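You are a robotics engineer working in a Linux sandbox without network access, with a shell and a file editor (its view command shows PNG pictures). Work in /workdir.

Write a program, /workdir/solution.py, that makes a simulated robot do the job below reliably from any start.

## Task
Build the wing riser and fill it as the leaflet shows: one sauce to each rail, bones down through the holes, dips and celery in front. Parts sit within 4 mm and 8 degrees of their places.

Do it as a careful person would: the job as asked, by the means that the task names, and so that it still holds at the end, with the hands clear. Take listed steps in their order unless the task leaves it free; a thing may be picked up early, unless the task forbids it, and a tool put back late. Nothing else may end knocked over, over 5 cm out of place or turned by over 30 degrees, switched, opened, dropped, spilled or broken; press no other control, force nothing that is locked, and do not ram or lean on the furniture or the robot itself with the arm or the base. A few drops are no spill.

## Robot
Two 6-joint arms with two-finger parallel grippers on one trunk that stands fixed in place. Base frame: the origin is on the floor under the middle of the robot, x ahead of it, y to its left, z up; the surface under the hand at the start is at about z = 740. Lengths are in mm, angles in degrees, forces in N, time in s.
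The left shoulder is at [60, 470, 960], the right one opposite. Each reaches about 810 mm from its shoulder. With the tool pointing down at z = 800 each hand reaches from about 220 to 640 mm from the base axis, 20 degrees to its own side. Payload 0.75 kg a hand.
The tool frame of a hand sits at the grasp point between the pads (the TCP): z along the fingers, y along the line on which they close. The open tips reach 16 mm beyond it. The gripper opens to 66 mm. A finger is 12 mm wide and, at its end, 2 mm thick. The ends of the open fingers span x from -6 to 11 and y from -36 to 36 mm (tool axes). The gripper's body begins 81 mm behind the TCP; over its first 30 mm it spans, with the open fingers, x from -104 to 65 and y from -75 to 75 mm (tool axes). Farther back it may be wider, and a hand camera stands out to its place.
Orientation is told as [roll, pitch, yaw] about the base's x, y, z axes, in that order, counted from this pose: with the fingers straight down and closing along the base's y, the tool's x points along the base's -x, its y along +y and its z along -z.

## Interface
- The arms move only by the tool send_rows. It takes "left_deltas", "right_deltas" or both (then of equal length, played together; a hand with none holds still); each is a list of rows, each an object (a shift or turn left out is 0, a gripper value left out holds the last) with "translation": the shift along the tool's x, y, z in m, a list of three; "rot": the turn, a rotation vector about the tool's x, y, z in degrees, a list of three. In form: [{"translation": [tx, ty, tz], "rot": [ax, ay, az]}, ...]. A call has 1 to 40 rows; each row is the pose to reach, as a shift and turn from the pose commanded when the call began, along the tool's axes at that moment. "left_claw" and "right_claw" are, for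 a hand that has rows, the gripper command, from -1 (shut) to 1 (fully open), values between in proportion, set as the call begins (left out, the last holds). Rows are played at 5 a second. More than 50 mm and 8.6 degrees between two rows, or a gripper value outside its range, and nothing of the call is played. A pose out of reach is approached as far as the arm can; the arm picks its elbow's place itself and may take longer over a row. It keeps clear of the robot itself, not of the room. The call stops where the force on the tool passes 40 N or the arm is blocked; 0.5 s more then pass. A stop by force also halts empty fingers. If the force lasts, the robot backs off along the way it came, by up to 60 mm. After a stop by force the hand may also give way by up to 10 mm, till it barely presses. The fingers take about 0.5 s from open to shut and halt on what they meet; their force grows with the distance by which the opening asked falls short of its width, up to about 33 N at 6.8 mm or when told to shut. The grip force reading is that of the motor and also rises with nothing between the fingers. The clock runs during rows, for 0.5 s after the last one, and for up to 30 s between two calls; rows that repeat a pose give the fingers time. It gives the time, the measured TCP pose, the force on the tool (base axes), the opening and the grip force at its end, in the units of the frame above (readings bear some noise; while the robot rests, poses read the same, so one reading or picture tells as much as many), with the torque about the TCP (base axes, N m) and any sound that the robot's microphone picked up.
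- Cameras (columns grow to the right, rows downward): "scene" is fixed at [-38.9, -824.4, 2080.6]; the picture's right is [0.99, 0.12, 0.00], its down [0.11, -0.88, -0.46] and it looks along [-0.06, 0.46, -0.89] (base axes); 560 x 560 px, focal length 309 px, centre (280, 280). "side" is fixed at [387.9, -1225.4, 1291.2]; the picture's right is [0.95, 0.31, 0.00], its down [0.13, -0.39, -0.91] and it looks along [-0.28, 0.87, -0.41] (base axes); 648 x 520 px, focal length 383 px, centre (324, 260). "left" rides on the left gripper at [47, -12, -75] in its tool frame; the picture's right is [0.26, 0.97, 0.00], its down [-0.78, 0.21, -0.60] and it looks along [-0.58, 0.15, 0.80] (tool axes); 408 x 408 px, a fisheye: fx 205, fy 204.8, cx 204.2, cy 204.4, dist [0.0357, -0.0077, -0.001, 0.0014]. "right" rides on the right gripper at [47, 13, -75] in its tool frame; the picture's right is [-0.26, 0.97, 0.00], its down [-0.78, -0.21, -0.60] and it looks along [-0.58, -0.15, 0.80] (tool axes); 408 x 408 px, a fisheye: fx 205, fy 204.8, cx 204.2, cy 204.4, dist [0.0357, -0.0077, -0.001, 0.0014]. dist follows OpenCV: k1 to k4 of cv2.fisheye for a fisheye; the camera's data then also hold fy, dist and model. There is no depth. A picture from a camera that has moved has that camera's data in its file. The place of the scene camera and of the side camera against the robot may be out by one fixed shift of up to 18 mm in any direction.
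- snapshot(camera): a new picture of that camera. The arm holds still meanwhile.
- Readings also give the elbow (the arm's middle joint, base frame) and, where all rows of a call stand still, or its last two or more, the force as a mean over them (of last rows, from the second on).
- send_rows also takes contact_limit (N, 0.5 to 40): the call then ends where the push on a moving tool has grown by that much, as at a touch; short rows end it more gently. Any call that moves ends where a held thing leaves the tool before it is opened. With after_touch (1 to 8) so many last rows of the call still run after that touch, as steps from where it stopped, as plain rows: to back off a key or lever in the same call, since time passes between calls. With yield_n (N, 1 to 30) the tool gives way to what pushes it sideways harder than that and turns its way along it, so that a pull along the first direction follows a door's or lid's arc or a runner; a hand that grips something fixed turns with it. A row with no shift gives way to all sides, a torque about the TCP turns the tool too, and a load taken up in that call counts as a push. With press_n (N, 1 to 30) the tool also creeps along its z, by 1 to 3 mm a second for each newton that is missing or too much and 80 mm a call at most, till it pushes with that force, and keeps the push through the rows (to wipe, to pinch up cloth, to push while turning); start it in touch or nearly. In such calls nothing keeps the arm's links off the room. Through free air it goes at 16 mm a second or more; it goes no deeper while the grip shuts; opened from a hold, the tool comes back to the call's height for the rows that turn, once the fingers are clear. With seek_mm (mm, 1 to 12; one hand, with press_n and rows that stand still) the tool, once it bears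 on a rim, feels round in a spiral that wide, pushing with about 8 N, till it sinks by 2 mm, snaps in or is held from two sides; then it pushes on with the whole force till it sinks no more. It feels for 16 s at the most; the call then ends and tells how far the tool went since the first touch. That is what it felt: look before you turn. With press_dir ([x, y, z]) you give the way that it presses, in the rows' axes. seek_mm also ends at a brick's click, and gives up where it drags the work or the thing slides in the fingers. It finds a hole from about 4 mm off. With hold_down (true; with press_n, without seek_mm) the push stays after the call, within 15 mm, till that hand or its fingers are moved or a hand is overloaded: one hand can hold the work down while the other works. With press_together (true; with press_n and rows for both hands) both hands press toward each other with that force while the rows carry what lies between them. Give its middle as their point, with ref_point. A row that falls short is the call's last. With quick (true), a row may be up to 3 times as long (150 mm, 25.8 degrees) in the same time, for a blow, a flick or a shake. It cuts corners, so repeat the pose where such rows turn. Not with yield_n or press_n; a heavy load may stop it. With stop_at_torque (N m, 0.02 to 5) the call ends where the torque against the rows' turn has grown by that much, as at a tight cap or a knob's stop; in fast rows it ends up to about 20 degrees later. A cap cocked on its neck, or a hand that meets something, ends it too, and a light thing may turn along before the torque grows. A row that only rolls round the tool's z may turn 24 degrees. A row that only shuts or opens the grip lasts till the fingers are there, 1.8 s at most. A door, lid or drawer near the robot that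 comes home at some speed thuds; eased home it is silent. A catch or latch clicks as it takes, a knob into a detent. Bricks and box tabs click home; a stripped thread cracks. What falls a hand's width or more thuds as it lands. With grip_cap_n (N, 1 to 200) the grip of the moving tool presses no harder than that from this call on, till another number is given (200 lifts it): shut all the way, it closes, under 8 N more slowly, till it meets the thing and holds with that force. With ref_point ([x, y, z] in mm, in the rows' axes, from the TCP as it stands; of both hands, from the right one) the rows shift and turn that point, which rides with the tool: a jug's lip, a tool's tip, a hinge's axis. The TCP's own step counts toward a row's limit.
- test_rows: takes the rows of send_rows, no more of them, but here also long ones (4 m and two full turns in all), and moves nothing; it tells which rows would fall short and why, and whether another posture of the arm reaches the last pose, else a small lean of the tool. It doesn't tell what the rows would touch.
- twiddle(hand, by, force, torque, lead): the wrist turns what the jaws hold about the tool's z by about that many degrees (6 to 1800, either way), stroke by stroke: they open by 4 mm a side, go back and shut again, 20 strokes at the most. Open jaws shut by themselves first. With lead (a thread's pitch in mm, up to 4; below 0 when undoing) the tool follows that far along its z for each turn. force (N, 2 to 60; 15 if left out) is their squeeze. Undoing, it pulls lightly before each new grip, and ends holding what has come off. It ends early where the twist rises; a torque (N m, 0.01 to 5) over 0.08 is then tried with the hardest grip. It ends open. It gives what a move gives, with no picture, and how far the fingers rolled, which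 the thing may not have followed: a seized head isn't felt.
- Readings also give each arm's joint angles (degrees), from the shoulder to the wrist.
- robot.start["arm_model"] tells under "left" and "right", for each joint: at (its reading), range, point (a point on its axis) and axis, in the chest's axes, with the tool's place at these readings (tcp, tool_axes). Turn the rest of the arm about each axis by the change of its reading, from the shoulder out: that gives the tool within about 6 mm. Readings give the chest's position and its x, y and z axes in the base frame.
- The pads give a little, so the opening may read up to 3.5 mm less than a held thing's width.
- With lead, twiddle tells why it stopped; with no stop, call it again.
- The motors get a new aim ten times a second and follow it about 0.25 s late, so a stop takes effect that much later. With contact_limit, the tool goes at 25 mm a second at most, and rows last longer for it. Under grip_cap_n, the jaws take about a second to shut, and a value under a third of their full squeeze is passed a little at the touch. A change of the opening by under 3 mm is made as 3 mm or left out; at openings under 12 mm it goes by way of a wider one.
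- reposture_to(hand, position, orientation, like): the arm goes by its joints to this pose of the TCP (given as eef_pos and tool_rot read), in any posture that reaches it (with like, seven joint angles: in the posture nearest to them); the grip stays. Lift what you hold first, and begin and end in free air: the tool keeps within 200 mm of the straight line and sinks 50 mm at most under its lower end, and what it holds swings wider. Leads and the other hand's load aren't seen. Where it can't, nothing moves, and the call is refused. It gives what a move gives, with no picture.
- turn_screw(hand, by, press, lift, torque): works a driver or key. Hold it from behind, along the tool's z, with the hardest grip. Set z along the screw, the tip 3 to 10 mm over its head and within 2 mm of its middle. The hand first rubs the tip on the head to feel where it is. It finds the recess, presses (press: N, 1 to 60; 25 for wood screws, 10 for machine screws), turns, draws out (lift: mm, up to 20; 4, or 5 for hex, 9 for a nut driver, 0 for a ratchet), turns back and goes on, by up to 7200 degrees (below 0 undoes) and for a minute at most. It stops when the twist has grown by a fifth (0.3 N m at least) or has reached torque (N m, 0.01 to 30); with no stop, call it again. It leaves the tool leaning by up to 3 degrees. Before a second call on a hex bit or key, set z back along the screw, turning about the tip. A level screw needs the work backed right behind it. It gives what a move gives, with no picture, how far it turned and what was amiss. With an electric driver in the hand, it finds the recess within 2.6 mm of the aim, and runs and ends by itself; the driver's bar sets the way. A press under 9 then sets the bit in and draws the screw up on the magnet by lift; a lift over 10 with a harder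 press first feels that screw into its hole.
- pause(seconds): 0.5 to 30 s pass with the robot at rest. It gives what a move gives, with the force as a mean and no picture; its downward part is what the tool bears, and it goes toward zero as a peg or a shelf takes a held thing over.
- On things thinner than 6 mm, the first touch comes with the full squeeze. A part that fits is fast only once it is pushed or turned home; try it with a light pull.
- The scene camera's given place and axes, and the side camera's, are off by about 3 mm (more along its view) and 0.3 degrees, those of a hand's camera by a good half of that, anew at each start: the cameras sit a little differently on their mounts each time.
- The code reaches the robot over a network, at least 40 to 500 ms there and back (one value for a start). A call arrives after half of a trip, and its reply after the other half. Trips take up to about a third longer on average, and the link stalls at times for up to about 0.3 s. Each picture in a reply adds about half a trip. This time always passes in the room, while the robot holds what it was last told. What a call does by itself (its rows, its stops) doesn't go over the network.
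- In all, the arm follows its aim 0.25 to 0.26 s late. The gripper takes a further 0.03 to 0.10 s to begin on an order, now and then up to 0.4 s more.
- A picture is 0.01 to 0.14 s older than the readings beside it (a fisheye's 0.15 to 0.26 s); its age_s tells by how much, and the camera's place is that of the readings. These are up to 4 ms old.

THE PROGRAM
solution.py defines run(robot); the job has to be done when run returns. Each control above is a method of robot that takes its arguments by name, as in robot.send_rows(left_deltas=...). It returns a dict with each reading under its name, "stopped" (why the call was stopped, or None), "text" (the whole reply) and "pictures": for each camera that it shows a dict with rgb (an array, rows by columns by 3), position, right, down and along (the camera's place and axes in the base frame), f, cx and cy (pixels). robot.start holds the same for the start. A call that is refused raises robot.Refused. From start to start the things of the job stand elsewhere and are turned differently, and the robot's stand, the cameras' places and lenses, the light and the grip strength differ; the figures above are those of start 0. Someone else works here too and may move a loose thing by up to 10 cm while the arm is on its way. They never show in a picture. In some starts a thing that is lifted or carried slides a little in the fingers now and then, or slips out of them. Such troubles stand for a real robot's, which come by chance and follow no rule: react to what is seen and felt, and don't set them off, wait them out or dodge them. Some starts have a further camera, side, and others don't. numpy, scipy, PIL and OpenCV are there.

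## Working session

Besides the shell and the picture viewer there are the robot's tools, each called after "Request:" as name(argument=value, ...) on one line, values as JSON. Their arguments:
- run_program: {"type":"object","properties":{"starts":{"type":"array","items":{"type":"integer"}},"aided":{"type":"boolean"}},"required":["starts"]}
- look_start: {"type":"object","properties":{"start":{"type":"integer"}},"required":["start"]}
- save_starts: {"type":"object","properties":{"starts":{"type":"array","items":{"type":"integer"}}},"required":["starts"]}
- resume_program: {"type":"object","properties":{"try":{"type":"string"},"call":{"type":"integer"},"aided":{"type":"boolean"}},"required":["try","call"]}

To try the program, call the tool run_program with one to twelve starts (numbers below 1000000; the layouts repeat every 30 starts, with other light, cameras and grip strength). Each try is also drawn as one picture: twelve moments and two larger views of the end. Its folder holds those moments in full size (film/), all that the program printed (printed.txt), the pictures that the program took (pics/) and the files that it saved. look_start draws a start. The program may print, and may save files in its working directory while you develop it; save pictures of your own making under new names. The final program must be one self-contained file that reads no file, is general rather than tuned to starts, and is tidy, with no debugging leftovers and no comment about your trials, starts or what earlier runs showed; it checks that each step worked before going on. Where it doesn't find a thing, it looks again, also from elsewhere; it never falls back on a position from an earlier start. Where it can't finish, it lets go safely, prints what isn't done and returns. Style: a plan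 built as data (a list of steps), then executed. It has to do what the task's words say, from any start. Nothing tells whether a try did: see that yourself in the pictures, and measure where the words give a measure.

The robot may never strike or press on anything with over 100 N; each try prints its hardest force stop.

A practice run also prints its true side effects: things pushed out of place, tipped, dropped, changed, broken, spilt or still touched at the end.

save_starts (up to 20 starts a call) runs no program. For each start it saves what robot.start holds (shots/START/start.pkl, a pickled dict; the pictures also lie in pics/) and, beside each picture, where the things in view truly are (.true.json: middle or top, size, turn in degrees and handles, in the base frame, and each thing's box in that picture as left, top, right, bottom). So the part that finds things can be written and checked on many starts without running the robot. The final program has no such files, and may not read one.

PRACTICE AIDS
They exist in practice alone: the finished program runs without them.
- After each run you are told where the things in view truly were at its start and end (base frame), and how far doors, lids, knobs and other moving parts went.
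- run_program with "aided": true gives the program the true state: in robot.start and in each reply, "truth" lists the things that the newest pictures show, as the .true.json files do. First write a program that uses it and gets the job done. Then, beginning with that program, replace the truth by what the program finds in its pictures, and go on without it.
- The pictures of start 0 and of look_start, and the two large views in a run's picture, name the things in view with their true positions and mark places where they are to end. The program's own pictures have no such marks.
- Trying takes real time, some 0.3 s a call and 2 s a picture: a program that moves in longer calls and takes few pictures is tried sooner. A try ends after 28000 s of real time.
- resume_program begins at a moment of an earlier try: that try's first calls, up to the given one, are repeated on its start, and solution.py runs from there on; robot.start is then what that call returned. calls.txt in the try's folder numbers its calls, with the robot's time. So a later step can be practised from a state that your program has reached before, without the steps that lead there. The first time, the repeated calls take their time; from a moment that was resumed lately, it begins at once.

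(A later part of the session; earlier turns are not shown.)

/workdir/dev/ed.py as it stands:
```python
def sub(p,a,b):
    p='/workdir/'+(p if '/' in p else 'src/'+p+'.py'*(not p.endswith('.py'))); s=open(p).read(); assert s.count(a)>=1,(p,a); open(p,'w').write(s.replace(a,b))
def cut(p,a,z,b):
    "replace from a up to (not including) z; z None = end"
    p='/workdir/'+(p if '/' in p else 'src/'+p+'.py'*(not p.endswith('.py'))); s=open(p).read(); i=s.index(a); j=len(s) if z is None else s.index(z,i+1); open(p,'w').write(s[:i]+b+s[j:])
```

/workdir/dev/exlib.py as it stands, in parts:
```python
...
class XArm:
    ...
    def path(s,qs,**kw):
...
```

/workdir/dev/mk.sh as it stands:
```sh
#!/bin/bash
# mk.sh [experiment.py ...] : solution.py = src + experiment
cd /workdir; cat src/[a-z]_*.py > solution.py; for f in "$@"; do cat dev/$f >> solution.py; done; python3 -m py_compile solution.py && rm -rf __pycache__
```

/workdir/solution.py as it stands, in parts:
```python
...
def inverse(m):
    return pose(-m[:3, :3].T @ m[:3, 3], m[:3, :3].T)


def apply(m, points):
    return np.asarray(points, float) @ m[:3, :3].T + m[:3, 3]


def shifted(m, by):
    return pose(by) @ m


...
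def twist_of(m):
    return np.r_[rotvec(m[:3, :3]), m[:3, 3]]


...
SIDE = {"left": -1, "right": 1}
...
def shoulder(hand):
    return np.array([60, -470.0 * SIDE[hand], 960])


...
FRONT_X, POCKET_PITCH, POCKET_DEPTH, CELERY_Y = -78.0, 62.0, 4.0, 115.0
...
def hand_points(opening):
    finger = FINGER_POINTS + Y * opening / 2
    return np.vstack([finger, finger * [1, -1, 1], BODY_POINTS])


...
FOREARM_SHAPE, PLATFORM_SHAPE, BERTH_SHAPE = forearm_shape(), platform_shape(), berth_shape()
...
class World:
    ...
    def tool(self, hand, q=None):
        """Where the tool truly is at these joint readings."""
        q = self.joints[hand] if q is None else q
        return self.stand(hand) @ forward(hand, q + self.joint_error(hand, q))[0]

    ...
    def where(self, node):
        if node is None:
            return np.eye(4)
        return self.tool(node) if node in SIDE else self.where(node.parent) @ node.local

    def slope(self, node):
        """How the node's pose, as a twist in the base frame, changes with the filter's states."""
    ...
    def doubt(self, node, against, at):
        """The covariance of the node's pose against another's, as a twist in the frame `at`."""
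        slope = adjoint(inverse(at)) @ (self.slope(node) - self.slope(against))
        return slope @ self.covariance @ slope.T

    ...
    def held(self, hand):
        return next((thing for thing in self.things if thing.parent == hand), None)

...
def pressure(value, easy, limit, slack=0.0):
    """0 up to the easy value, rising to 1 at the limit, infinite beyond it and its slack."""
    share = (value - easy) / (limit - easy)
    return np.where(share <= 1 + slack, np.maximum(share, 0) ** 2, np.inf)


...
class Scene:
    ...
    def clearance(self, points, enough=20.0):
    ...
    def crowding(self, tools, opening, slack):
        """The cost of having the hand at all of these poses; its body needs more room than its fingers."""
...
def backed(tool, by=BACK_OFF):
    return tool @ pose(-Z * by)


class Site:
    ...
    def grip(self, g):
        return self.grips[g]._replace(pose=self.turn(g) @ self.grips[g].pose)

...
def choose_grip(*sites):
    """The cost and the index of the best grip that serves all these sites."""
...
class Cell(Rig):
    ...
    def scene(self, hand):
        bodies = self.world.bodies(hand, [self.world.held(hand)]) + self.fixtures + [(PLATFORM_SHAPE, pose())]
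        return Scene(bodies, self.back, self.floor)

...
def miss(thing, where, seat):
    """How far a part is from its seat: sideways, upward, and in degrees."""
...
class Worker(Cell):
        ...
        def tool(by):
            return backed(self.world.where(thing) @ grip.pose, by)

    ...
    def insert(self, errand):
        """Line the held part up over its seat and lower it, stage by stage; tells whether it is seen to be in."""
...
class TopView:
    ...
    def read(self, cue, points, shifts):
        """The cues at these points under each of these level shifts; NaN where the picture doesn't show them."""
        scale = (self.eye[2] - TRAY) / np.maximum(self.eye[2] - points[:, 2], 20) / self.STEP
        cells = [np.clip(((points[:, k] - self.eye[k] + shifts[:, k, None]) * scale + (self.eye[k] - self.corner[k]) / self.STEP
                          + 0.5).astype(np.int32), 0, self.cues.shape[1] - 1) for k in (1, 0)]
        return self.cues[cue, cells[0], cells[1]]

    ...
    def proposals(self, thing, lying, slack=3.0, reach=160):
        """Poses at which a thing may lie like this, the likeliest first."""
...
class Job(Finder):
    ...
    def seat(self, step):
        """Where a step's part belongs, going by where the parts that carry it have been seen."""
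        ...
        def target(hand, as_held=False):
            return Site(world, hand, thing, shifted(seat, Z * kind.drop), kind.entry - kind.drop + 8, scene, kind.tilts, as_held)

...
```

```bash
cd /workdir && cat src/i_worker.py
```

```text
# ---------------------------------------------------------------- taking and putting down

# How far a part may move unseen: in the fingers (about and along the tool's axes), then the board when it is pushed.
GRIPPED = (0.7, 2.5, 0.7, 1.5, 0.4, 1.5)
CARRIED = (0.2, 1.0, 0.2, 0.5, 0.1, 0.5)
SLID = (2, 8, 2, 5, 0.5, 5)
SLID_FLAT = (0.3, 8, 0.3, 5, 0.2, 5)
NUDGED = (0.02, 0.02, 0.25, 0.8, 0.8, 0.02)
# Meat is lined up at HOVER over its seat; in its hole it rolls about a point MEAT_ROLL under its middle.
HOVER, MEAT_ROLL = 3.5, 13.0

# Where a part is to go: a function that gives its pose, and the things that carry it there.
Place = namedtuple("Place", "seat carriers")
# A hand's task of putting a part in a place, turned so against it, while the other hand may watch.
Errand = namedtuple("Errand", "hand thing place turn watcher")
Seating = namedtuple("Seating", "score edges local")


class Doubtful(Trouble):
    """A trouble after which a part has to be looked for anew."""

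    def __init__(self, message, thing):
        super().__init__(message)
        self.thing = thing


class Lost(Doubtful):
    def __init__(self, thing):
        super().__init__(f"the {thing} is not where it was", thing)


def in_tool_axes(local, sigmas):
    change = adjoint(inverse(local))
    return change @ spread_of(*sigmas) @ change.T


def miss(thing, where, seat):
    """How far a part is from its seat: sideways, upward, and in degrees."""
    off = apply(where, thing.shape.heart) - apply(seat, thing.shape.heart)
    if KINDS[thing.kind].turns > 2:
        return np.hypot(*off[:2]), off[2], angle(where[:3, 2], seat[:3, 2])
    turns = [np.linalg.norm(rotvec((inverse(seat @ turn) @ where)[:3, :3])) for turn in symmetries(thing.kind)]
    return np.hypot(*off[:2]), off[2], min(turns)


def tool_over(errand, height):
    """The tool's pose at which the held part is so high over its seat."""
    return shifted(errand.place.seat() @ errand.turn, Z * height) @ inverse(errand.thing.local)


def goes_through_hole(errand):
    return errand.thing.kind == "lollipop" and bool(errand.place.carriers)


class Worker(Cell):
    """Takes parts, passes them from hand to hand and puts them down, looking as it goes."""

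    def close_on(self, hand, thing, grip, squeeze):
        """Shut the fingers on a thing that lies somewhere or that the other hand holds."""
        def tool(by):
            return backed(self.world.where(thing) @ grip.pose, by)

        self.set_fingers(hand, grip.opening)
        self.travel(hand, tool(BACK_OFF))
        if not self.look(hand, thing):
            raise Lost(thing)
        self.settle(hand, tool(BACK_OFF), 3.5, up_and_down=5)
        self.glide(hand, tool(20))
        self.look(hand, thing)
        self.settle(hand, tool(20), (grip.opening - grip.width) / 3.5, up_and_down=4)
        self.glide(hand, tool(0))
        for _ in range(3):
            self.look(hand, thing)
            self.settle(hand, tool(0), 1.6, tries=3, up_and_down=1.8)
            if np.linalg.norm((self.world.tool(hand) - tool(0))[:3, 3]) < 3.5:
                break
        self.set_fingers(hand, 0, squeeze)
        if not is_held(grip, self.world.widths[hand]):
            thing.misses.append(grip.pose)
            self.world.loosen(thing, shaken_by(thing, 2))
            self.let_go(hand, grip)
            raise Trouble(f"the fingers miss the {thing}")

    def take(self, hand, thing, grip):
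        world = self.world
        self.close_on(hand, thing, grip, KINDS[thing.kind].squeeze)
        if thing.origin is None:
            thing.origin = world.where(thing)
        local = inverse(world.tool(hand)) @ world.where(thing)
        pads = local @ grip.pose
        local = shifted(turned(local, np.cross(pads[:3, 1], Y) / RAD, pads[:3, 3]), -Y * pads[1, 3])
        world.put(thing, hand, local, in_tool_axes(local, GRIPPED))
        thing.grip = grip

    def pinch(self, hand, tool, grip):
        """Shut the fingers on a tray's rim, with the tool at this pose."""
        self.set_fingers(hand, grip.opening)
        self.travel(hand, backed(tool))
        self.settle(hand, backed(tool, 20), 2.5, up_and_down=3)
        self.settle(hand, tool, 3, up_and_down=1.5)
        self.set_fingers(hand, 0, 20)
        if not is_held(grip, self.world.widths[hand]):
            self.let_go(hand, grip)
            raise Trouble("the fingers miss the tray's rim")

    def let_go(self, hand, grip):
        self.set_fingers(hand, grip.opening)
        self.withdraw(hand, backed(self.world.tool(hand)))

    def check_hold(self, hand, *beside, watcher=None, carried=True):
        """See how the part sits in the fingers, where it may have slid or swung, most likely if carried; gives what was seen."""
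        world, thing = self.world, self.world.held(hand)
        if not world.grasps(hand):
            raise Lost(thing)
        pictures = {eye: self.picture(eye) for eye in (hand, watcher) if eye}

        def rate(local, sigmas, handicap, eyes=tuple(pictures)):
            """How well the pictures agree on the part if it sits about so in the fingers."""
            with world.trial():
                thing.local = local
                world.loosen(thing, in_tool_axes(local, sigmas))
                for eye in eyes:
                    world.observe(eye, pictures[eye], thing, edges=0.3)
                fits = [world.compare(eye, picture, thing)[0] for eye, picture in pictures.items()]
                score = sum(merit(fit, handicap) for fit in fits)
                worst = min((fit.edges for fit in fits if fit.seen > 20), default=max(fit.edges for fit in fits))
                return Seating(score, worst, thing.local)

        before, slid = thing.local, SLID_FLAT if thing.kind == "side" and thing.grip.width < 12 else SLID
        handicap = 0.07 if carried and thing.kind not in ("cup", "celery") else 0.17
        with world.trial():
            for (eye, picture), other in itertools.product(pictures.items(), beside):
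                world.observe(eye, picture, other)
            options = [rate(before, CARRIED, 0)]
            options += [rate(before, slid, handicap, eyes) for eyes in itertools.permutations(pictures)]
            if thing.kind == "pan" and max(options, key=lambda option: option.score).edges < (0.85 if carried else 0.65):
                options += [rate(shifted(turned(before, Y * swing, 8 * Z), (x, 0, z)), np.divide(slid, 2), handicap, tuple(pictures)[::-1])
                            for swing, x, z in itertools.product((-10, 0, 10), (-7, 0, 7), (-7, 0, 7))]
            if max(option.edges for option in options) < 0.6:
                swung = [rate(turned(before, Y * swing, 8 * Z), slid, 0.2) for swing in range(-112, 113, 16)]
                options += [option for option in swung if option.edges > 0.65]
        best = max(options, key=lambda option: option.score)
        if best is not options[0]:
            thing.local = best.local
        world.loosen(thing, in_tool_axes(thing.local, CARRIED if best is options[0] else np.divide(slid, 3)))
        return self.witness(pictures, thing, *beside)

    def pick_up(self, hand, thing, grip):
        lift = lift_of(thing)
        self.rest(OTHER[hand])
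        self.take(hand, thing, grip)
        self.withdraw(hand, shifted(self.world.tool(hand), Z * lift))
        self.check_hold(hand)

    def hand_over(self, giver, thing, grip, meeting_pose):
        given = thing.grip
        self.travel(giver, meeting_pose @ inverse(thing.local))
        self.check_hold(giver)
        self.take(OTHER[giver], thing, grip)
        self.let_go(giver, given)
        self.check_hold(OTHER[giver], watcher=giver)
        self.rest(giver)

    def readings_over(self, errand, height):
        return self.readings_for(errand.hand, tool_over(errand, height))

    def stray(self, errand, carried=False):
        """How far the held part's feet are off sideways, how high the highest is, how far it leans, and what is seen."""
        hand, thing, place, turn, watcher = errand
        seen = self.check_hold(hand, *place.carriers, watcher=watcher, carried=carried)
        where, seat, feet = self.world.where(thing), place.seat() @ turn, KINDS[thing.kind].feet
        off = apply(where, feet) - apply(seat, feet)
        return np.hypot(off[:, 0], off[:, 1]).max(), off[:, 2].max(), angle(where[:3, 2], seat[:3, 2]), seen

    def shake(self, errand, hard):
        """Allow for what a touch of the held part may have moved."""
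        world = self.world
        world.moved(errand.hand, world.joints[errand.hand], shaken=hard)
        world.loosen(self.board, spread_of(*NUDGED))
        for other in world.things:
            if other.step:
                world.loosen(other, shaken_by(other, 0.25 if KINDS[errand.thing.kind].entry > 12 else 0.1))

    def insert(self, errand):
        """Line the held part up over its seat and lower it, stage by stage; tells whether it is seen to be in."""
        hand, thing, place, _, _ = errand
        kind, readings = KINDS[thing.kind], functools.partial(self.readings_over, errand)
        sideways, height, tilt, seen = self.stray(errand, carried=True)
        if place.carriers and not set(place.carriers) & set(seen):
            raise Lost(place.carriers[0])
        for k in range(8):
            if tilt > 18 or np.isinf(strain(self.world, hand, tool_over(errand, kind.drop), 0.3)):
                raise Trouble(f"the {thing} has swung in the fingers")
            self.run_in(hand, readings(kind.entry + 3 * (k == 0)), readings(kind.entry) - readings(kind.entry + 10))
            if self.touches(hand):
                raise Trouble(f"the {thing} touches something over its place")
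            sideways, height, tilt, seen = self.stray(errand)
            level = -2.5 < height - kind.drop < 3.5 if kind.drop else height < kind.entry + 6
            if thing in seen and sideways < kind.play * (1 + k / 12) and level and tilt < 2:
                break
        if thing not in seen or sideways > 3.5:
            raise Trouble(f"the {thing} can't be lined up")
        if kind.drop:
            return level and sideways < 2.2

        above = self.world.tool(hand)
        for aim in [*np.arange(kind.entry - 10, 3, -11), *[-2.5] * (not goes_through_hole(errand))]:
            self.creep(hand, readings(aim))
            self.shake(errand, aim < 0)
            sideways, height, tilt, _ = self.stray(errand)
            depth = max(kind.entry - 15 - aim, 0)
            highest = max(aim + (3.3 + depth / 6 if thing.kind in FOOD else 5.5), min(kind.entry / 3, 6))
            if sideways > 3.5 + depth / 10 or height > highest or tilt > 5 + depth / 7:
                break
        else:
            if thing.kind != "pan":
                return True
        if thing.kind == "pan" and sideways < 6 and tilt < 5:
            # A pan that has caught on a rib slides off it when it is drawn to the middle.
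            for _ in range(3):
                if sideways < 1.6 and height < 2.6:
                    break
                self.follow(hand, [readings(-1)], pace=4, free=False)
                self.shake(errand, True)
                sideways, height, tilt, _ = self.stray(errand)
            if sideways < 2.8 and height < 3.3:
                return True
        elif thing.kind not in FOOD and place.carriers and sideways < 5 and tilt < 5:
            self.feel_down(hand)
            for _ in range(2):
                self.shake(errand, True)
                sideways, height, tilt, _ = self.stray(errand)
            if sideways < 3.5 and height < 3:
                return True
        self.withdraw(hand, shifted(above, Z * 10))
        return False

    def seat_meat(self, errand, straight_down=True):
        """Meat that is let go on the rim of its hole rolls in askew, so it hovers till it is over the middle."""
        hand, thing, place, _, _ = errand
        down = False
        for k in range(14):
            sideways, height, _ = miss(thing, self.world.where(thing), place.seat())
            if down and (sideways + height < 1.8 + k / 20 or height < 0.8):
                return
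            down = not down and sideways < 0.8 + k / 20 and (k > 0 or straight_down)
            self.creep(hand, self.readings_over(errand, -1.5 if down else HOVER))
            self.shake(errand, down)
            self.stray(errand)

    def meat_lean(self, errand):
        """How meat leans in its hole, as a rotation vector: its bone shows it, or else the way that its middle has gone."""
        where, seat = self.world.where(errand.thing), errand.place.seat()
        return max(np.cross(Z, where[:3, 2]), np.cross(Z, (where - seat)[:3, 3]) / MEAT_ROLL, key=np.linalg.norm) / RAD

    def straighten_meat(self, errand, grip):
        """Take meat that leans in its hole again and stand it upright; tells whether there is room for that."""
        hand, thing, place, turn, _ = errand
        world, scene = self.world, self.scene_about(thing)

        def offset():
            return (world.where(thing) - place.seat())[:3, 3]

        def leaning(by):
            return shifted(place.seat(), offset()) @ pose(turn=place.seat()[:3, :3].T @ by) @ turn

        def cost(share):
            tools = np.array([backed(leaning(lean * part) @ grip.pose, by) for part in (share, share - 1) for by in (0, BACK_OFF)])
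            return strain(world, hand, tools, 0.2).max() + scene.crowding(tools, grip.opening, 0.2)

        rolled, lean = offset(), self.meat_lean(errand)
        least, share = min((cost(share), share) for share in (0, 0.5, 1))
        if np.isinf(least):
            return False
        thing.local = inverse(world.where(thing.parent)) @ leaning(lean * share)
        self.take(hand, thing, grip)
        self.stray(errand)
        thing.local = inverse(world.tool(hand)) @ leaning(lean + np.cross(Z, offset() - rolled) / MEAT_SEAT / RAD)
        self.seat_meat(errand, straight_down=False)
        return True

    def roomy_opening(self, hand, grip):
        """A wider opening than the grip's own, as far as that doesn't bring the fingers close to something else."""
        scene, tool = self.scene(hand), self.world.tool(hand)
        rooms = {extra: scene.clearance(apply(tool, hand_points(grip.opening + extra)), 6) for extra in (0, 3, 6)}
        return grip.opening + max(extra for extra, room in rooms.items() if room > rooms[0] - 0.5)

    def release(self, errand):
        """Let go of a part that is in its seat and draw back; tells whether it is still seen there."""
        hand, thing, place, turn, watcher = errand
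        world, carrier = self.world, self.board if place.carriers else None
        self.set_fingers(hand, self.roomy_opening(hand, thing.grip) if goes_through_hole(errand) else thing.grip.opening)
        settled = place.seat() @ min(symmetries(thing.kind), key=lambda other: np.abs(other - turn)[:3, :3].sum())
        world.put(thing, carrier, inverse(world.where(carrier)) @ settled, shaken_by(thing, 1.3))
        self.withdraw(hand, backed(world.tool(hand)))
        return thing in self.witness({eye: self.picture(eye) for eye in (hand, watcher) if eye}, thing, *place.carriers)

    def put_down(self, hand, thing, place, turn):
        """Bring the held part over its seat, with the other hand's camera looking on, and let go once it is in."""
        world, kind, seat = self.world, KINDS[thing.kind], place.seat()
        errand = Errand(hand, thing, place, turn, watcher=None)
        self.travel(hand, tool_over(errand, kind.entry + 14))
        own, low = unit(seat[:3, 3] - world.camera(hand)[:3, 3]), 3 * (kind.turns > 2)
        sights = (apply(seat, kind.feet)[:, None] + AROUND + Z * (kind.entry - 2)).reshape(-1, 3)
        if self.go_and_see(OTHER[hand], sights, 190, lambda ways: -3 * (ways @ own) ** 2 - low * ways[:, 2] ** 2):
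            errand = errand._replace(watcher=OTHER[hand])
        if not any(self.insert(errand) for _ in range(4)):
            raise Trouble(f"the {thing} doesn't go into its place")
        if goes_through_hole(errand):
            self.seat_meat(errand)
        grip, seen = held_grip(thing), self.release(errand)
        for most in (6.3, 6.8, 7.5) if goes_through_hole(errand) else ():
            if seen and most < np.linalg.norm(self.meat_lean(errand)) < 25 and self.straighten_meat(errand, grip):
                seen = self.release(errand)
        self.rest(OTHER[hand])
        if not seen:
            raise Lost(thing)
```

```bash
cd /workdir && dev/mk.sh && wc solution.py && awk '{ if (length($0)>130) c++; if (length($0)>m) m=length($0)} END {print c, m}' solution.py && (python3 -m pyflakes solution.py 2>&1 | head) ; cat > /tmp/unused.py <<'E'
import ast,re,collections
s=open('/workdir/solution.py').read(); t=ast.parse(s)
cnt=collections.Counter(re.findall(r'[A-Za-z_][A-Za-z_0-9]*',s))
for n in ast.walk(t):
    if isinstance(n,(ast.FunctionDef,ast.ClassDef)) and cnt[n.name]<2: print('def',n.name)
    if isinstance(n,ast.Name) and isinstance(n.ctx,ast.Store) and cnt[n.id]<2: print('name',n.id,n.lineno)
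    if isinstance(n,ast.Attribute) and isinstance(n.ctx,ast.Store) and cnt[n.attr]<2: print('attr',n.attr,n.lineno)
for f in ast.walk(t):
    if isinstance(f,ast.FunctionDef):
        loads={n.id for n in ast.walk(f) if isinstance(n,ast.Name) and isinstance(n.ctx,ast.Load)}
        for n in ast.walk(f):
            if isinstance(n,ast.Name) and isinstance(n.ctx,ast.Store) and n.id not in loads and n.id!='_': print('local',f.name,n.id,n.lineno)
        for a in f.args.args:
            if a.arg not in loads and a.arg!='self': print('arg',f.name,a.arg)
E
python3 /tmp/unused.py; grep -n "print(\|open(\|time\.\|truth" solution.py; grep -n "#" solution.py | cut -c1-190
```

```text
  2629  16612 134988 solution.py
28 148
python3.13: No module named pyflakes
def run
def __str__
def doubt
2622:        print(f"Stopped: {trouble}.")
2627:            print(f"The {hand} hand stays where it is: {trouble}.")
2629:    print("Not done: " + ", ".join(left) + "." if left else "The wing riser is built and filled.")
16:# ---------------------------------------------------------------- geometry
112:# ---------------------------------------------------------------- kinematics
158:# ---------------------------------------------------------------- the parts' shapes
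262:# The board's frame lies in the middle of its top, with x to its back.  The other frames lie
263:# under the middle of the part, but a lollipop's is in its meat, with the bone along -z.
381:# The hand in tool axes: sections of a finger (z, then x from and to, then y outward from the pad), and its boxes.
449:# The trays and the rests on them, from the counter under the middle rail and under the middle piece of meat.
457:# ---------------------------------------------------------------- pictures
680:# ---------------------------------------------------------------- the filter
682:# An arm's errors: joint offsets, sag under its weight, the camera's mount, the stand, and play in the joints.
728:    # ------------------------------------------------------------ arms
777:    # ------------------------------------------------------------ poses and their slopes
810:    # ------------------------------------------------------------ things
851:    # ------------------------------------------------------------ measurements
906:# ---------------------------------------------------------------- how each kind of part is handled
964:# turns: how many turns about z leave it the same; squeeze: grip force; lift: how far it rises to come free;
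965:# feet: its points that enter its place first; entry: how far over its place it is lined up; play: how closely;
966:# drop: how far over its place it is let go, where the fingers would catch; tilts: turns from which it settles there by itself.
1001:# ---------------------------------------------------------------- reach and clearance
1006:# Nearer than this, a part that slips may miss the counter.
1137:# ---------------------------------------------------------------- passing a part from hand to hand
1197:# ---------------------------------------------------------------- routes
1199:# What a degree of tilt counts as, in lacking clearance: a cup would spill, the pan may swing in the fingers.
1299:# ---------------------------------------------------------------- driving the arms
1308:# An upward force beyond what the joints' friction shows in free air.
1484:# ---------------------------------------------------------------- moving and looking
1667:# ---------------------------------------------------------------- taking and putting down
1669:# How far a part may move unseen: in the fingers (about and along the tool's axes), then the board when it is pushed.
1675:# Meat is lined up at HOVER over its seat; in its hole it rolls about a point MEAT_ROLL under its middle.
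1678:# Where a part is to go: a function that gives its pose, and the things that carry it there.
1680:# A hand's task of putting a part in a place, turned so against it, while the other hand may watch.
1885:            # A pan that has caught on a rib slides off it when it is drawn to the middle.
1985:# ---------------------------------------------------------------- finding the parts
1987:# How each kind lies at the start, and how closely: tilts and turn, then shifts.
1997:# How a part may lie on any flat top after a fall or a move.
2306:# ---------------------------------------------------------------- the job
2310:# A rail that lies beyond FAR_AHEAD can't be brought to a top step that is farther than LONG_REACH from both shoulders.
2312:# Meat can't be taken beyond this level distance from a shoulder; its tray is then pulled nearer by PULL.
2314:# The counter is flat for at least this far in front of the tray with the riser's parts.
2375:    # ------------------------------------------------------------ choosing
2448:    # ------------------------------------------------------------ doing
```

```bash
cd /workdir && for s in 318 329; do echo == $s; grep -n -i "trouble\|doesn't\|recover\|lost\|miss" runs/040_start$s/log.txt | head -30; done; ls runs | sed 's/.*start//' | sort -n | uniq | tr '\n' ' '
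```

```text
== 318
1:  #0 c49 p13 t57 searched 12s  missing 14
2:  #1 c66 p18 t84 searched 7s  missing []
16:  #4 c114 p38 t160 TROUBLE the pan doesn't sit in its place
17:  #5 c128 p42 t176 searched 4s [('pan', [-2.0, 0.0, -2.0, 541.0, -43.0, 760.0])] missing []
356:  #48 c1333 p572 t1624 TROUBLE the celery is not where it was
357:  #49 c1348 p576 t1640 searched 0s [('celery', [-0.0, 0.0, 6.0, 636.0, -386.0, 743.0])] missing []
== 329
1:  #0 c49 p13 t59 searched 12s  missing 14
2:  #1 c66 p18 t89 searched 7s  missing []
14:  #4 c107 p34 t162 TROUBLE the pan doesn't sit in its place
15:  #5 c122 p38 t181 searched 4s [('pan', [-1.0, -1.0, -180.0, 585.0, 46.0, 761.0])] missing []
45:  #13 c253 p87 t378 TROUBLE the rail is not where it was
47:  #14 c256 p87 t381 TROUBLE the left arm was stopped: stopped in row 1 (left hand): the held thing left the tool; the commanded pose is now the measured one
48:  #15 c271 p91 t399 searched 2s [('rail', [0.0, 0.0, 179.0, 578.0, 356.0, 752.0])] missing []
78:  #23 c400 p138 t584 TROUBLE the right arm was stopped: stopped in row 4 (right hand): the held thing left the tool; the commanded pose is now the measured one
79:  #24 c417 p142 t603 searched 1s [('yellow lollipop', [1.0, 86.0, -1.0, 466.0, -279.0, 762.0])] missing []
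275:  #58 c1189 p444 t1758 TROUBLE the right arm was stopped: stopped in row 1 (right hand): the held thing left the tool; the commanded pose is now the measured one
276:  #59 c1206 p448 t1776 searched 0s [('celery', [0.0, -0.0, 1.0, 644.0, -372.0, 743.0])] missing []
0 1 3 4 11 15 16 18 28 30 34 42 44 45 48 60 61 64 65 71 72 73 75 77 78 83 85 90 91 94 101 102 103 107 108 112 113 115 119 121 124 126 129 131 132 133 135 137 141 142 149 152 154 155 157 158 165 166 169 170 174 175 176 181 182 183 184 188 190 192 195 197 200 209 214 218 225 226 244 256 271 274 276 279 282 285 286 287 290 293 297 299 301 302 303 304 305 306 307 308 309 310 311 312 313 314 315 316 317 318 319 321 322 323 324 325 326 329 
```

```bash
cd /workdir && sed -n 1,22p runs/040_start318/log.txt | cut -c1-220; echo; sed -n 1,20p runs/040_start329/log.txt | cut -c1-220; grep -n "def doubt" -A8 src/d_world.py; grep -n "doubt" dev/dbg.py; awk 'length($0)>130 {print FILENAME":"FNR": "length($0)}' src/*
```

```text
  #0 c49 p13 t57 searched 12s  missing 14
  #1 c66 p18 t84 searched 7s  missing []
  trays {'rail': [-0.1, 584.3, 267.9], 'lollipop': [0.8, 534.2, -302.2]}
#2 c68 p18 t94 cpu24 STEP 0 pan None
  c68 p18 t94 pick l cost 1.3 lean 29 at [-62.5  22.7  21.4] w3.0
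    c78 p21 t105 took w2.6 f24.9 local [ 0.  -0.4  0.  -0.1  0.  -1.9]
  #3 c81 p22 t107 put l cost 0.3 tilt 0
    c92 p26 t135 over w off [1.4 2.8 8.9] rot [-0.   0.3  0. ] w2.6 F[-2.  3. -0.]
    c95 p28 t138 over w off [-0.8  2.9  5.9] rot [ 0.5  0.3 -0.3] w2.6 F[-5.  6. -1.]
    c98 p30 t142 over w off [ 1.6 -1.1 14.1] rot [-0.4 -0.3  0.1] w2.6 F[ 0. -0.  0.]
    c101 p32 t145 over w off [ 1.5 -0.4 12.8] rot [-0.4 -0.1  0.4] w2.6 F[ 1.  0. -0.]
    c104 p34 t149 over w off [ 0.5  0.  10.1] rot [ 0. -0.  0.] w2.6 F[ 1. -0. -0.]
    c107 p36 t151 DOWN w off [-0.2 -0.2  0.7] rot [-0.8  0.1 -0.1] w2.6 F[-5.  5.  5.]
    c112 p38 t155 caught up pan
    c114 p38 t160 free off [-5.5  4.2 -4. ] rot [ 0.7 -0.7 -0.5] w18.6 F[ 4. -5. -3.]
  #4 c114 p38 t160 TROUBLE the pan doesn't sit in its place
  #5 c128 p42 t176 searched 4s [('pan', [-2.0, 0.0, -2.0, 541.0, -43.0, 760.0])] missing []
#6 c130 p42 t183 cpu39 STEP 0 pan None
#7 c130 p42 t183 cpu39 STEP 1 side None
  c130 p42 t183 pick l cost 2.8 lean 24 at [38.4  0.  87.1] w9.0
    c141 p45 t194 took w8.3 f25.0 local [-0.  -0.1 -0.  -0.7  0.  -0.9]
  #8 c144 p46 t196 over cost 2.8 at [-15.7   0.   63.5]

  #0 c49 p13 t59 searched 12s  missing 14
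  #1 c66 p18 t89 searched 7s  missing []
  trays {'rail': [-1.7, 632.4, 355.0], 'lollipop': [-0.4, 566.2, -217.1]}
#2 c68 p18 t100 cpu24 STEP 0 pan None
  c68 p18 t100 pick l cost 1.2 lean 30 at [62.5 -7.7 21.4] w3.0
    c78 p21 t113 took w2.3 f32.9 local [ 0.  -0.4  0.  -1.4  0.  -0.5]
  #3 c81 p22 t115 put l cost 0.0 tilt 0
    c91 p26 t140 over w off [-2.3  0.5  9.9] rot [ 0.2 -0.4  0.1] w2.3 F[-1.  1. -0.]
    c94 p28 t144 over w off [-0.   1.5  8.8] rot [-0.3 -0.1  0.1] w2.3 F[-1.  1.  0.]
    c97 p30 t148 over w off [ 0.6 -0.4 10. ] rot [ 0.4  0.1 -0. ] w2.3 F[ 1. -0. -0.]
    c100 p32 t151 DOWN w off [ 0.2 -0.7 -0.3] rot [ 0.8  0.  -0.1] w2.3 F[-4.  1.  2.]
    c105 p34 t156 caught up pan
    c107 p34 t162 free off [ 2.  -3.5 -1.7] rot [0.  0.9 0.4] w19.3 F[ 4. -4. -2.]
  #4 c107 p34 t162 TROUBLE the pan doesn't sit in its place
  #5 c122 p38 t181 searched 4s [('pan', [-1.0, -1.0, -180.0, 585.0, 46.0, 761.0])] missing []
#6 c124 p38 t189 cpu39 STEP 0 pan None
#7 c124 p38 t189 cpu39 STEP 1 side None
  c124 p38 t189 pick l cost 2.9 lean 24 at [38.4  0.  87.1] w9.0
    c134 p41 t201 took w8.2 f33.2 local [-0.   0.   0.  -0.5 -0.   0.5]
  #8 c137 p42 t202 over cost 2.7 at [-15.7   0.   63.5]
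126:    def doubt(self, node, against, at):
127-        """The covariance of the node's pose against another's, as a twist in the frame `at`."""
128-        slope = adjoint(inverse(at)) @ (self.slope(node) - self.slope(against))
129-        return slope @ self.covariance @ slope.T
130-
131-    # ------------------------------------------------------------ things
132-
133-    def create(self, kind, shape, colour=None):
134-        """A thing that has its states in the filter, but is not among the things found yet."""
src/b_shapes.py:169: 134
src/c_vision.py:134: 138
src/c_vision.py:221: 136
src/e_kinds.py:37: 133
src/e_kinds.py:44: 133
src/f_planner.py:70: 148
src/f_planner.py:89: 139
src/f_planner.py:92: 145
src/f_planner.py:93: 134
src/f_planner.py:228: 139
src/f_planner.py:278: 134
src/g_rig.py:141: 132
src/g_rig.py:167: 133
src/h_cell.py:40: 132
src/h_cell.py:103: 144
src/h_cell.py:112: 135
src/i_worker.py:137: 139
src/i_worker.py:268: 131
src/j_finder.py:197: 143
src/j_finder.py:260: 131
src/j_finder.py:263: 132
src/j_finder.py:282: 132
src/k_job.py:30: 131
src/k_job.py:68: 140
src/k_job.py:110: 136
src/k_job.py:195: 141
src/k_job.py:233: 131
src/k_job.py:242: 137
```

```bash
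cd /workdir && awk 'length($0)>130 {print FILENAME":"FNR":\n"$0}' src/*; sed -n 120,131p src/d_world.py; grep -rn "doubt(" dev/*.py | head -3; cat dev/ed.py
```

```text
src/b_shapes.py:169:
        s.solid((across - 3) * out - (148 - across) * (X + Y - axis), across * out + (148 - across) * (X + Y - axis) + PAN_HEIGHT * Z)
src/c_vision.py:134:
        kept = kept[~hidden(apply(in_camera, shape.points[index[kept]]), np.zeros(3), others + [(shape, in_camera)] * (not shape.hollow))]
src/c_vision.py:221:
                 np.where(coloured, outline.inner[at], 1)[coloured | fits].mean() if coloured.any() else 1.0, total @ stiffness @ total)
src/e_kinds.py:37:
        yield from grips((0, y, 5), rot(Y * slant) @ X, 37.3, 4.5, range(-48, 49, 6), cost=extra + (y / 80) ** 2, touch=(3.5, 0, 12))
src/e_kinds.py:44:
        yield from grips((0, 0, 0), rot(X * slant) @ Y, 2 * MEAT_RADIUS, 6, range(112, 141, 7), cost=extra, lean_cost=0, touch=8 * Z)
src/f_planner.py:70:
                   for turn in symmetries(thing.kind) for tilt in (0 * Z, *tilts) for share in [np.abs(tilt).max() / np.max([1, *np.ravel(tilts)])]]
src/f_planner.py:89:
        if not self.slack and self.own.clearance(np.vstack([apply(backed(grip.pose, by), hand_points(opening)) for by in steps]), 5) < 0.5:
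src/f_planner.py:92:
            self.costs[turn, g] += (self.scene.crowding([backed(tool, by) for by in steps] + [shifted(tool, Z * self.rise)], opening, self.slack)
src/f_planner.py:93:
                                    + pressure(self.scene.clearance(apply(tool, hand_points(grip.width)), 3), 3, 0.5, 4 * self.slack))
src/f_planner.py:228:
        pushed = [world.readings_for(hand, shifted(tool, share * push)) if push.any() else q for q, tool, push in zip(line, tools, pushes)]
src/f_planner.py:278:
        middle = [shifted(blend(first, end, share), Z * rise - X * inward * np.sin(share * np.pi)) for share in np.linspace(0, 1, 13)]
src/g_rig.py:141:
        miss = np.linalg.solve(slope @ slope.T + np.eye(6) / 2, slope @ slope.T @ (q - self.command[hand] - self.lag(hand, q, way)))
src/g_rig.py:167:
        self.note(self.robot.send_rows(**self.deltas(hand, [self.command[hand]] * 2), press_n=6, press_dir=down.tolist(), seek_mm=6))
src/h_cell.py:40:
        bodies += [(BERTH_SHAPE, self.world.where(other)) for other in self.world.things if other.kind == "lollipop" and other.step]
src/h_cell.py:103:
            if np.hypot(*off[:2]) < within and abs(off[2]) < up_and_down and np.abs(twist_of(inverse(tool) @ now)[:3]).max() < 0.4 + within / 2:
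src/h_cell.py:112:
        near = [thing for thing, at in ranges.items() if thing not in wanted and at[2] > 0 and not (thing.step and thing.kind == "pan")
src/i_worker.py:137:
                options += [rate(shifted(turned(before, Y * swing, 8 * Z), (x, 0, z)), np.divide(slid, 2), handicap, tuple(pictures)[::-1])
src/i_worker.py:268:
            tools = np.array([backed(leaning(lean * part) @ grip.pose, by) for part in (share, share - 1) for by in (0, BACK_OFF)])
src/j_finder.py:197:
                free = (where for where in itertools.islice(order[0].top.proposals(thing, lying), 12) if not self.overlaps(thing.shape, where))
src/j_finder.py:260:
                  ((0, 0, 30, -30, 0), [(680, 200), (680, 380), (600, 540), (430, 540), (520, 480)]), ((70, 60, 0, -50, 0), trays)]
src/j_finder.py:263:
                self.look_over(hand, [np.array([x, middle - SIDE[hand] * y, TRAY + 10]) for x, y in spots], swings, astray or k > 0)
src/j_finder.py:282:
        hands = sorted((hand for hand in SIDE if not self.world.held(hand)), key=lambda hand: np.linalg.norm(shoulder(hand) - spot))
src/k_job.py:30:
    plan += [("cup", colour, (FRONT_X, k * POCKET_PITCH, -POCKET_DEPTH)) for k, colour in ((1, "pale"), (0, "red"), (-1, "green"))]
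src/k_job.py:68:
        return thing.parent not in SIDE and np.all(np.abs(miss(thing, self.world.where(thing), self.seat(step))) < slack * np.array(limits))
src/k_job.py:110:
            ways.append(Way(cost + choose_grip(target(source.hand))[0], thing, source.hand, source.grip(g), None, taking, meeting_pose))
src/k_job.py:195:
                watching = self.go_and_see(OTHER[hand], world.tool(hand)[:3, 3], 190, lambda ways: 3 * (ways @ world.tool(hand)[:3, 1]) ** 2)
src/k_job.py:233:
        """A grip on the food tray's side rim, its pose, and a shift toward the hand's shoulder that keeps the tray on the flat."""
src/k_job.py:242:
        options = [grip for off in range(-35, 36, 7) for grip in grips(spot + X * off, Y, 4, 9, (-20, 0, 20), (off / 30) ** 2, 13.5 * Z)]

    def camera_slope(self, hand):
        slope = self.slope(hand)
        slope[:, self.states[hand][MOUNT]] = adjoint(self.camera(hand))
        return slope

    def doubt(self, node, against, at):
        """The covariance of the node's pose against another's, as a twist in the frame `at`."""
        slope = adjoint(inverse(at)) @ (self.slope(node) - self.slope(against))
        return slope @ self.covariance @ slope.T

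    # ------------------------------------------------------------ things
def sub(p,a,b):
    p='/workdir/'+(p if '/' in p else 'src/'+p+'.py'*(not p.endswith('.py'))); s=open(p).read(); assert s.count(a)>=1,(p,a); open(p,'w').write(s.replace(a,b))
def cut(p,a,z,b):
    "replace from a up to (not including) z; z None = end"
    p='/workdir/'+(p if '/' in p else 'src/'+p+'.py'*(not p.endswith('.py'))); s=open(p).read(); i=s.index(a); j=len(s) if z is None else s.index(z,i+1); open(p,'w').write(s[:i]+b+s[j:])
```

```bash
cd /workdir && cp solution.py /tmp/before.py && cat > /tmp/wrap.py <<'E'
import sys; sys.path.insert(0,'/workdir/dev')
from ed import *
cut('d_world','    def doubt(','    # ------------------------------------------------------------ things','')
def br(f,a,b,n):
    "break between a and b, indent n"
    sub(f,a+' '+b,a+'\n'+' '*n+b)
br('b_shapes','(148 - across) * (X + Y - axis),','across * out',16)
br('c_vision','shape.points[index[kept]]), np.zeros(3),','others +',28)
br('c_vision','if coloured.any() else 1.0,','total @',17)
br('e_kinds','37.3, 4.5, range(-48, 49, 6),','cost=',25)
br('e_kinds','range(112, 141, 7),','cost=',25)
br('f_planner','for tilt in (0 * Z, *tilts)','for share in',19)
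sub('f_planner','''        if not self.slack and self.own.clearance(np.vstack([apply(backed(grip.pose, by), hand_points(opening)) for by in steps]), 5) < 0.5:''',
'''        if not self.slack and self.own.clearance(
                np.vstack([apply(backed(grip.pose, by), hand_points(opening)) for by in steps]), 5) < 0.5:''')
sub('f_planner','''            self.costs[turn, g] += (self.scene.crowding([backed(tool, by) for by in steps] + [shifted(tool, Z * self.rise)], opening, self.slack)
                                    + pressure(''','''            self.costs[turn, g] += (
                self.scene.crowding([backed(tool, by) for by in steps] + [shifted(tool, Z * self.rise)], opening, self.slack)
                + pressure(''')
br('f_planner','if push.any() else q','for q, tool, push',18)
br('f_planner','np.sin(share * np.pi))','for share in np.linspace(0, 1, 13)',18)
br('g_rig','np.eye(6) / 2,','slope @ slope.T @',31)
br('g_rig','[self.command[hand]] * 2),','press_n=6',39)
br('h_cell','[(BERTH_SHAPE, self.world.where(other))','for other',19)
sub('h_cell','''            if np.hypot(*off[:2]) < within and abs(off[2]) < up_and_down and np.abs(twist_of(inverse(tool) @ now)[:3]).max() < 0.4 + within / 2:''',
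'''            if (np.hypot(*off[:2]) < within and abs(off[2]) < up_and_down
                    and np.abs(twist_of(inverse(tool) @ now)[:3]).max() < 0.4 + within / 2):''')
br('h_cell','for thing, at in ranges.items()','if thing not in wanted',16)
br('i_worker','(x, 0, z)), np.divide(slid, 2),','handicap, tuple',33)
br('i_worker','@ grip.pose, by)','for part in (share',30)
br('j_finder','proposals(thing, lying), 12)','if not self.overlaps',24)
br('j_finder','(520, 480)]),','((70, 60',18)
br('j_finder','for x, y in spots],','swings, astray',31)
br('j_finder','if not self.world.held(hand)),','key=lambda hand: np.linalg.norm(shoulder(hand) - spot)',23)
br('k_job','-POCKET_DEPTH))','for k, colour in ((1',13)
sub('k_job','''        return thing.parent not in SIDE and np.all(np.abs(miss(thing, self.world.where(thing), self.seat(step))) < slack * np.array(limits))''',
'''        return (thing.parent not in SIDE
                and np.all(np.abs(miss(thing, self.world.where(thing), self.seat(step))) < slack * np.array(limits)))''')
br('k_job','choose_grip(target(source.hand))[0],','thing, source.hand',28)
br('k_job','world.tool(hand)[:3, 3], 190,','lambda ways: 3',43)
sub('k_job','that keeps the tray on the flat."""','that keeps it on the flat."""')
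br('k_job','for off in range(-35, 36, 7)','for grip in grips',19)
E
python3 /tmp/wrap.py && dev/mk.sh && awk 'length($0)>130 {print FILENAME":"FNR":\n"$0}' src/*; python3 - <<'E'
import ast,difflib
a=ast.unparse(ast.parse(open('/tmp/before.py').read())).splitlines(); b=ast.unparse(ast.parse(open('/workdir/solution.py').read())).splitlines()
print('\n'.join(l for l in difflib.unified_diff(a,b,n=0,lineterm='')))
E
diff /tmp/before.py solution.py | grep '^>' | cut -c1-150
```

```text
--- 
+++ 
@@ -680,5 +679,0 @@
-
-    def doubt(self, node, against, at):
-        """The covariance of the node's pose against another's, as a twist in the frame `at`."""
-        slope = adjoint(inverse(at)) @ (self.slope(node) - self.slope(against))
-        return slope @ self.covariance @ slope.T
@@ -2254 +2249 @@
-        """A grip on the food tray's side rim, its pose, and a shift toward the hand's shoulder that keeps the tray on the flat."""
+        """A grip on the food tray's side rim, its pose, and a shift toward the hand's shoulder that keeps it on the flat."""
>         s.solid((across - 3) * out - (148 - across) * (X + Y - axis),
>                 across * out + (148 - across) * (X + Y - axis) + PAN_HEIGHT * Z)
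>         kept = kept[~hidden(apply(in_camera, shape.points[index[kept]]), np.zeros(3),
>                             others + [(shape, in_camera)] * (not shape.hollow))]
>                  np.where(coloured, outline.inner[at], 1)[coloured | fits].mean() if coloured.any() else 1.0,
>                  total @ stiffness @ total)
>         yield from grips((0, y, 5), rot(Y * slant) @ X, 37.3, 4.5, range(-48, 49, 6),
>                          cost=extra + (y / 80) ** 2, touch=(3.5, 0, 12))
>         yield from grips((0, 0, 0), rot(X * slant) @ Y, 2 * MEAT_RADIUS, 6, range(112, 141, 7),
>                          cost=extra, lean_cost=0, touch=8 * Z)
>                    for turn in symmetries(thing.kind) for tilt in (0 * Z, *tilts)
>                    for share in [np.abs(tilt).max() / np.max([1, *np.ravel(tilts)])]]
>         if not self.slack and self.own.clearance(
>                 np.vstack([apply(backed(grip.pose, by), hand_points(opening)) for by in steps]), 5) < 0.5:
>             self.costs[turn, g] += (
>                 self.scene.crowding([backed(tool, by) for by in steps] + [shifted(tool, Z * self.rise)], opening, self.slack)
>                 + pressure(self.scene.clearance(apply(tool, hand_points(grip.width)), 3), 3, 0.5, 4 * self.slack))
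>         pushed = [world.readings_for(hand, shifted(tool, share * push)) if push.any() else q
>                   for q, tool, push in zip(line, tools, pushes)]
>         middle = [shifted(blend(first, end, share), Z * rise - X * inward * np.sin(share * np.pi))
>                   for share in np.linspace(0, 1, 13)]
>         miss = np.linalg.solve(slope @ slope.T + np.eye(6) / 2,
>                                slope @ slope.T @ (q - self.command[hand] - self.lag(hand, q, way)))
>         self.note(self.robot.send_rows(**self.deltas(hand, [self.command[hand]] * 2),
>                                        press_n=6, press_dir=down.tolist(), seek_mm=6))
>         bodies += [(BERTH_SHAPE, self.world.where(other))
>                    for other in self.world.things if other.kind == "lollipop" and other.step]
>             if (np.hypot(*off[:2]) < within and abs(off[2]) < up_and_down
>                     and np.abs(twist_of(inverse(tool) @ now)[:3]).max() < 0.4 + within / 2):
>         near = [thing for thing, at in ranges.items()
>                 if thing not in wanted and at[2] > 0 and not (thing.step and thing.kind == "pan")
>                 options += [rate(shifted(turned(before, Y * swing, 8 * Z), (x, 0, z)), np.divide(slid, 2),
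>                                  handicap, tuple(pictures)[::-1])
>             tools = np.array([backed(leaning(lean * part) @ grip.pose, by)
>                               for part in (share, share - 1) for by in (0, BACK_OFF)])
>                 free = (where for where in itertools.islice(order[0].top.proposals(thing, lying), 12)
>                         if not self.overlaps(thing.shape, where))
>                   ((0, 0, 30, -30, 0), [(680, 200), (680, 380), (600, 540), (430, 540), (520, 480)]),
>                   ((70, 60, 0, -50, 0), trays)]
>                 self.look_over(hand, [np.array([x, middle - SIDE[hand] * y, TRAY + 10]) for x, y in spots],
>                                swings, astray or k > 0)
>         hands = sorted((hand for hand in SIDE if not self.world.held(hand)),
>                        key=lambda hand: np.linalg.norm(shoulder(hand) - spot))
>     plan += [("cup", colour, (FRONT_X, k * POCKET_PITCH, -POCKET_DEPTH))
>              for k, colour in ((1, "pale"), (0, "red"), (-1, "green"))]
>         return (thing.parent not in SIDE
>                 and np.all(np.abs(miss(thing, self.world.where(thing), self.seat(step))) < slack * np.array(limits)))
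>             ways.append(Way(cost + choose_grip(target(source.hand))[0],
>                             thing, source.hand, source.grip(g), None, taking, meeting_pose))
>                 watching = self.go_and_see(OTHER[hand], world.tool(hand)[:3, 3], 190,
>                                            lambda ways: 3 * (ways @ world.tool(hand)[:3, 1]) ** 2)
>         """A grip on the food tray's side rim, its pose, and a shift toward the hand's shoulder that keeps it on the flat."""
>         options = [grip for off in range(-35, 36, 7)
>                    for grip in grips(spot + X * off, Y, 4, 9, (-20, 0, 20), (off / 30) ** 2, 13.5 * Z)]
```

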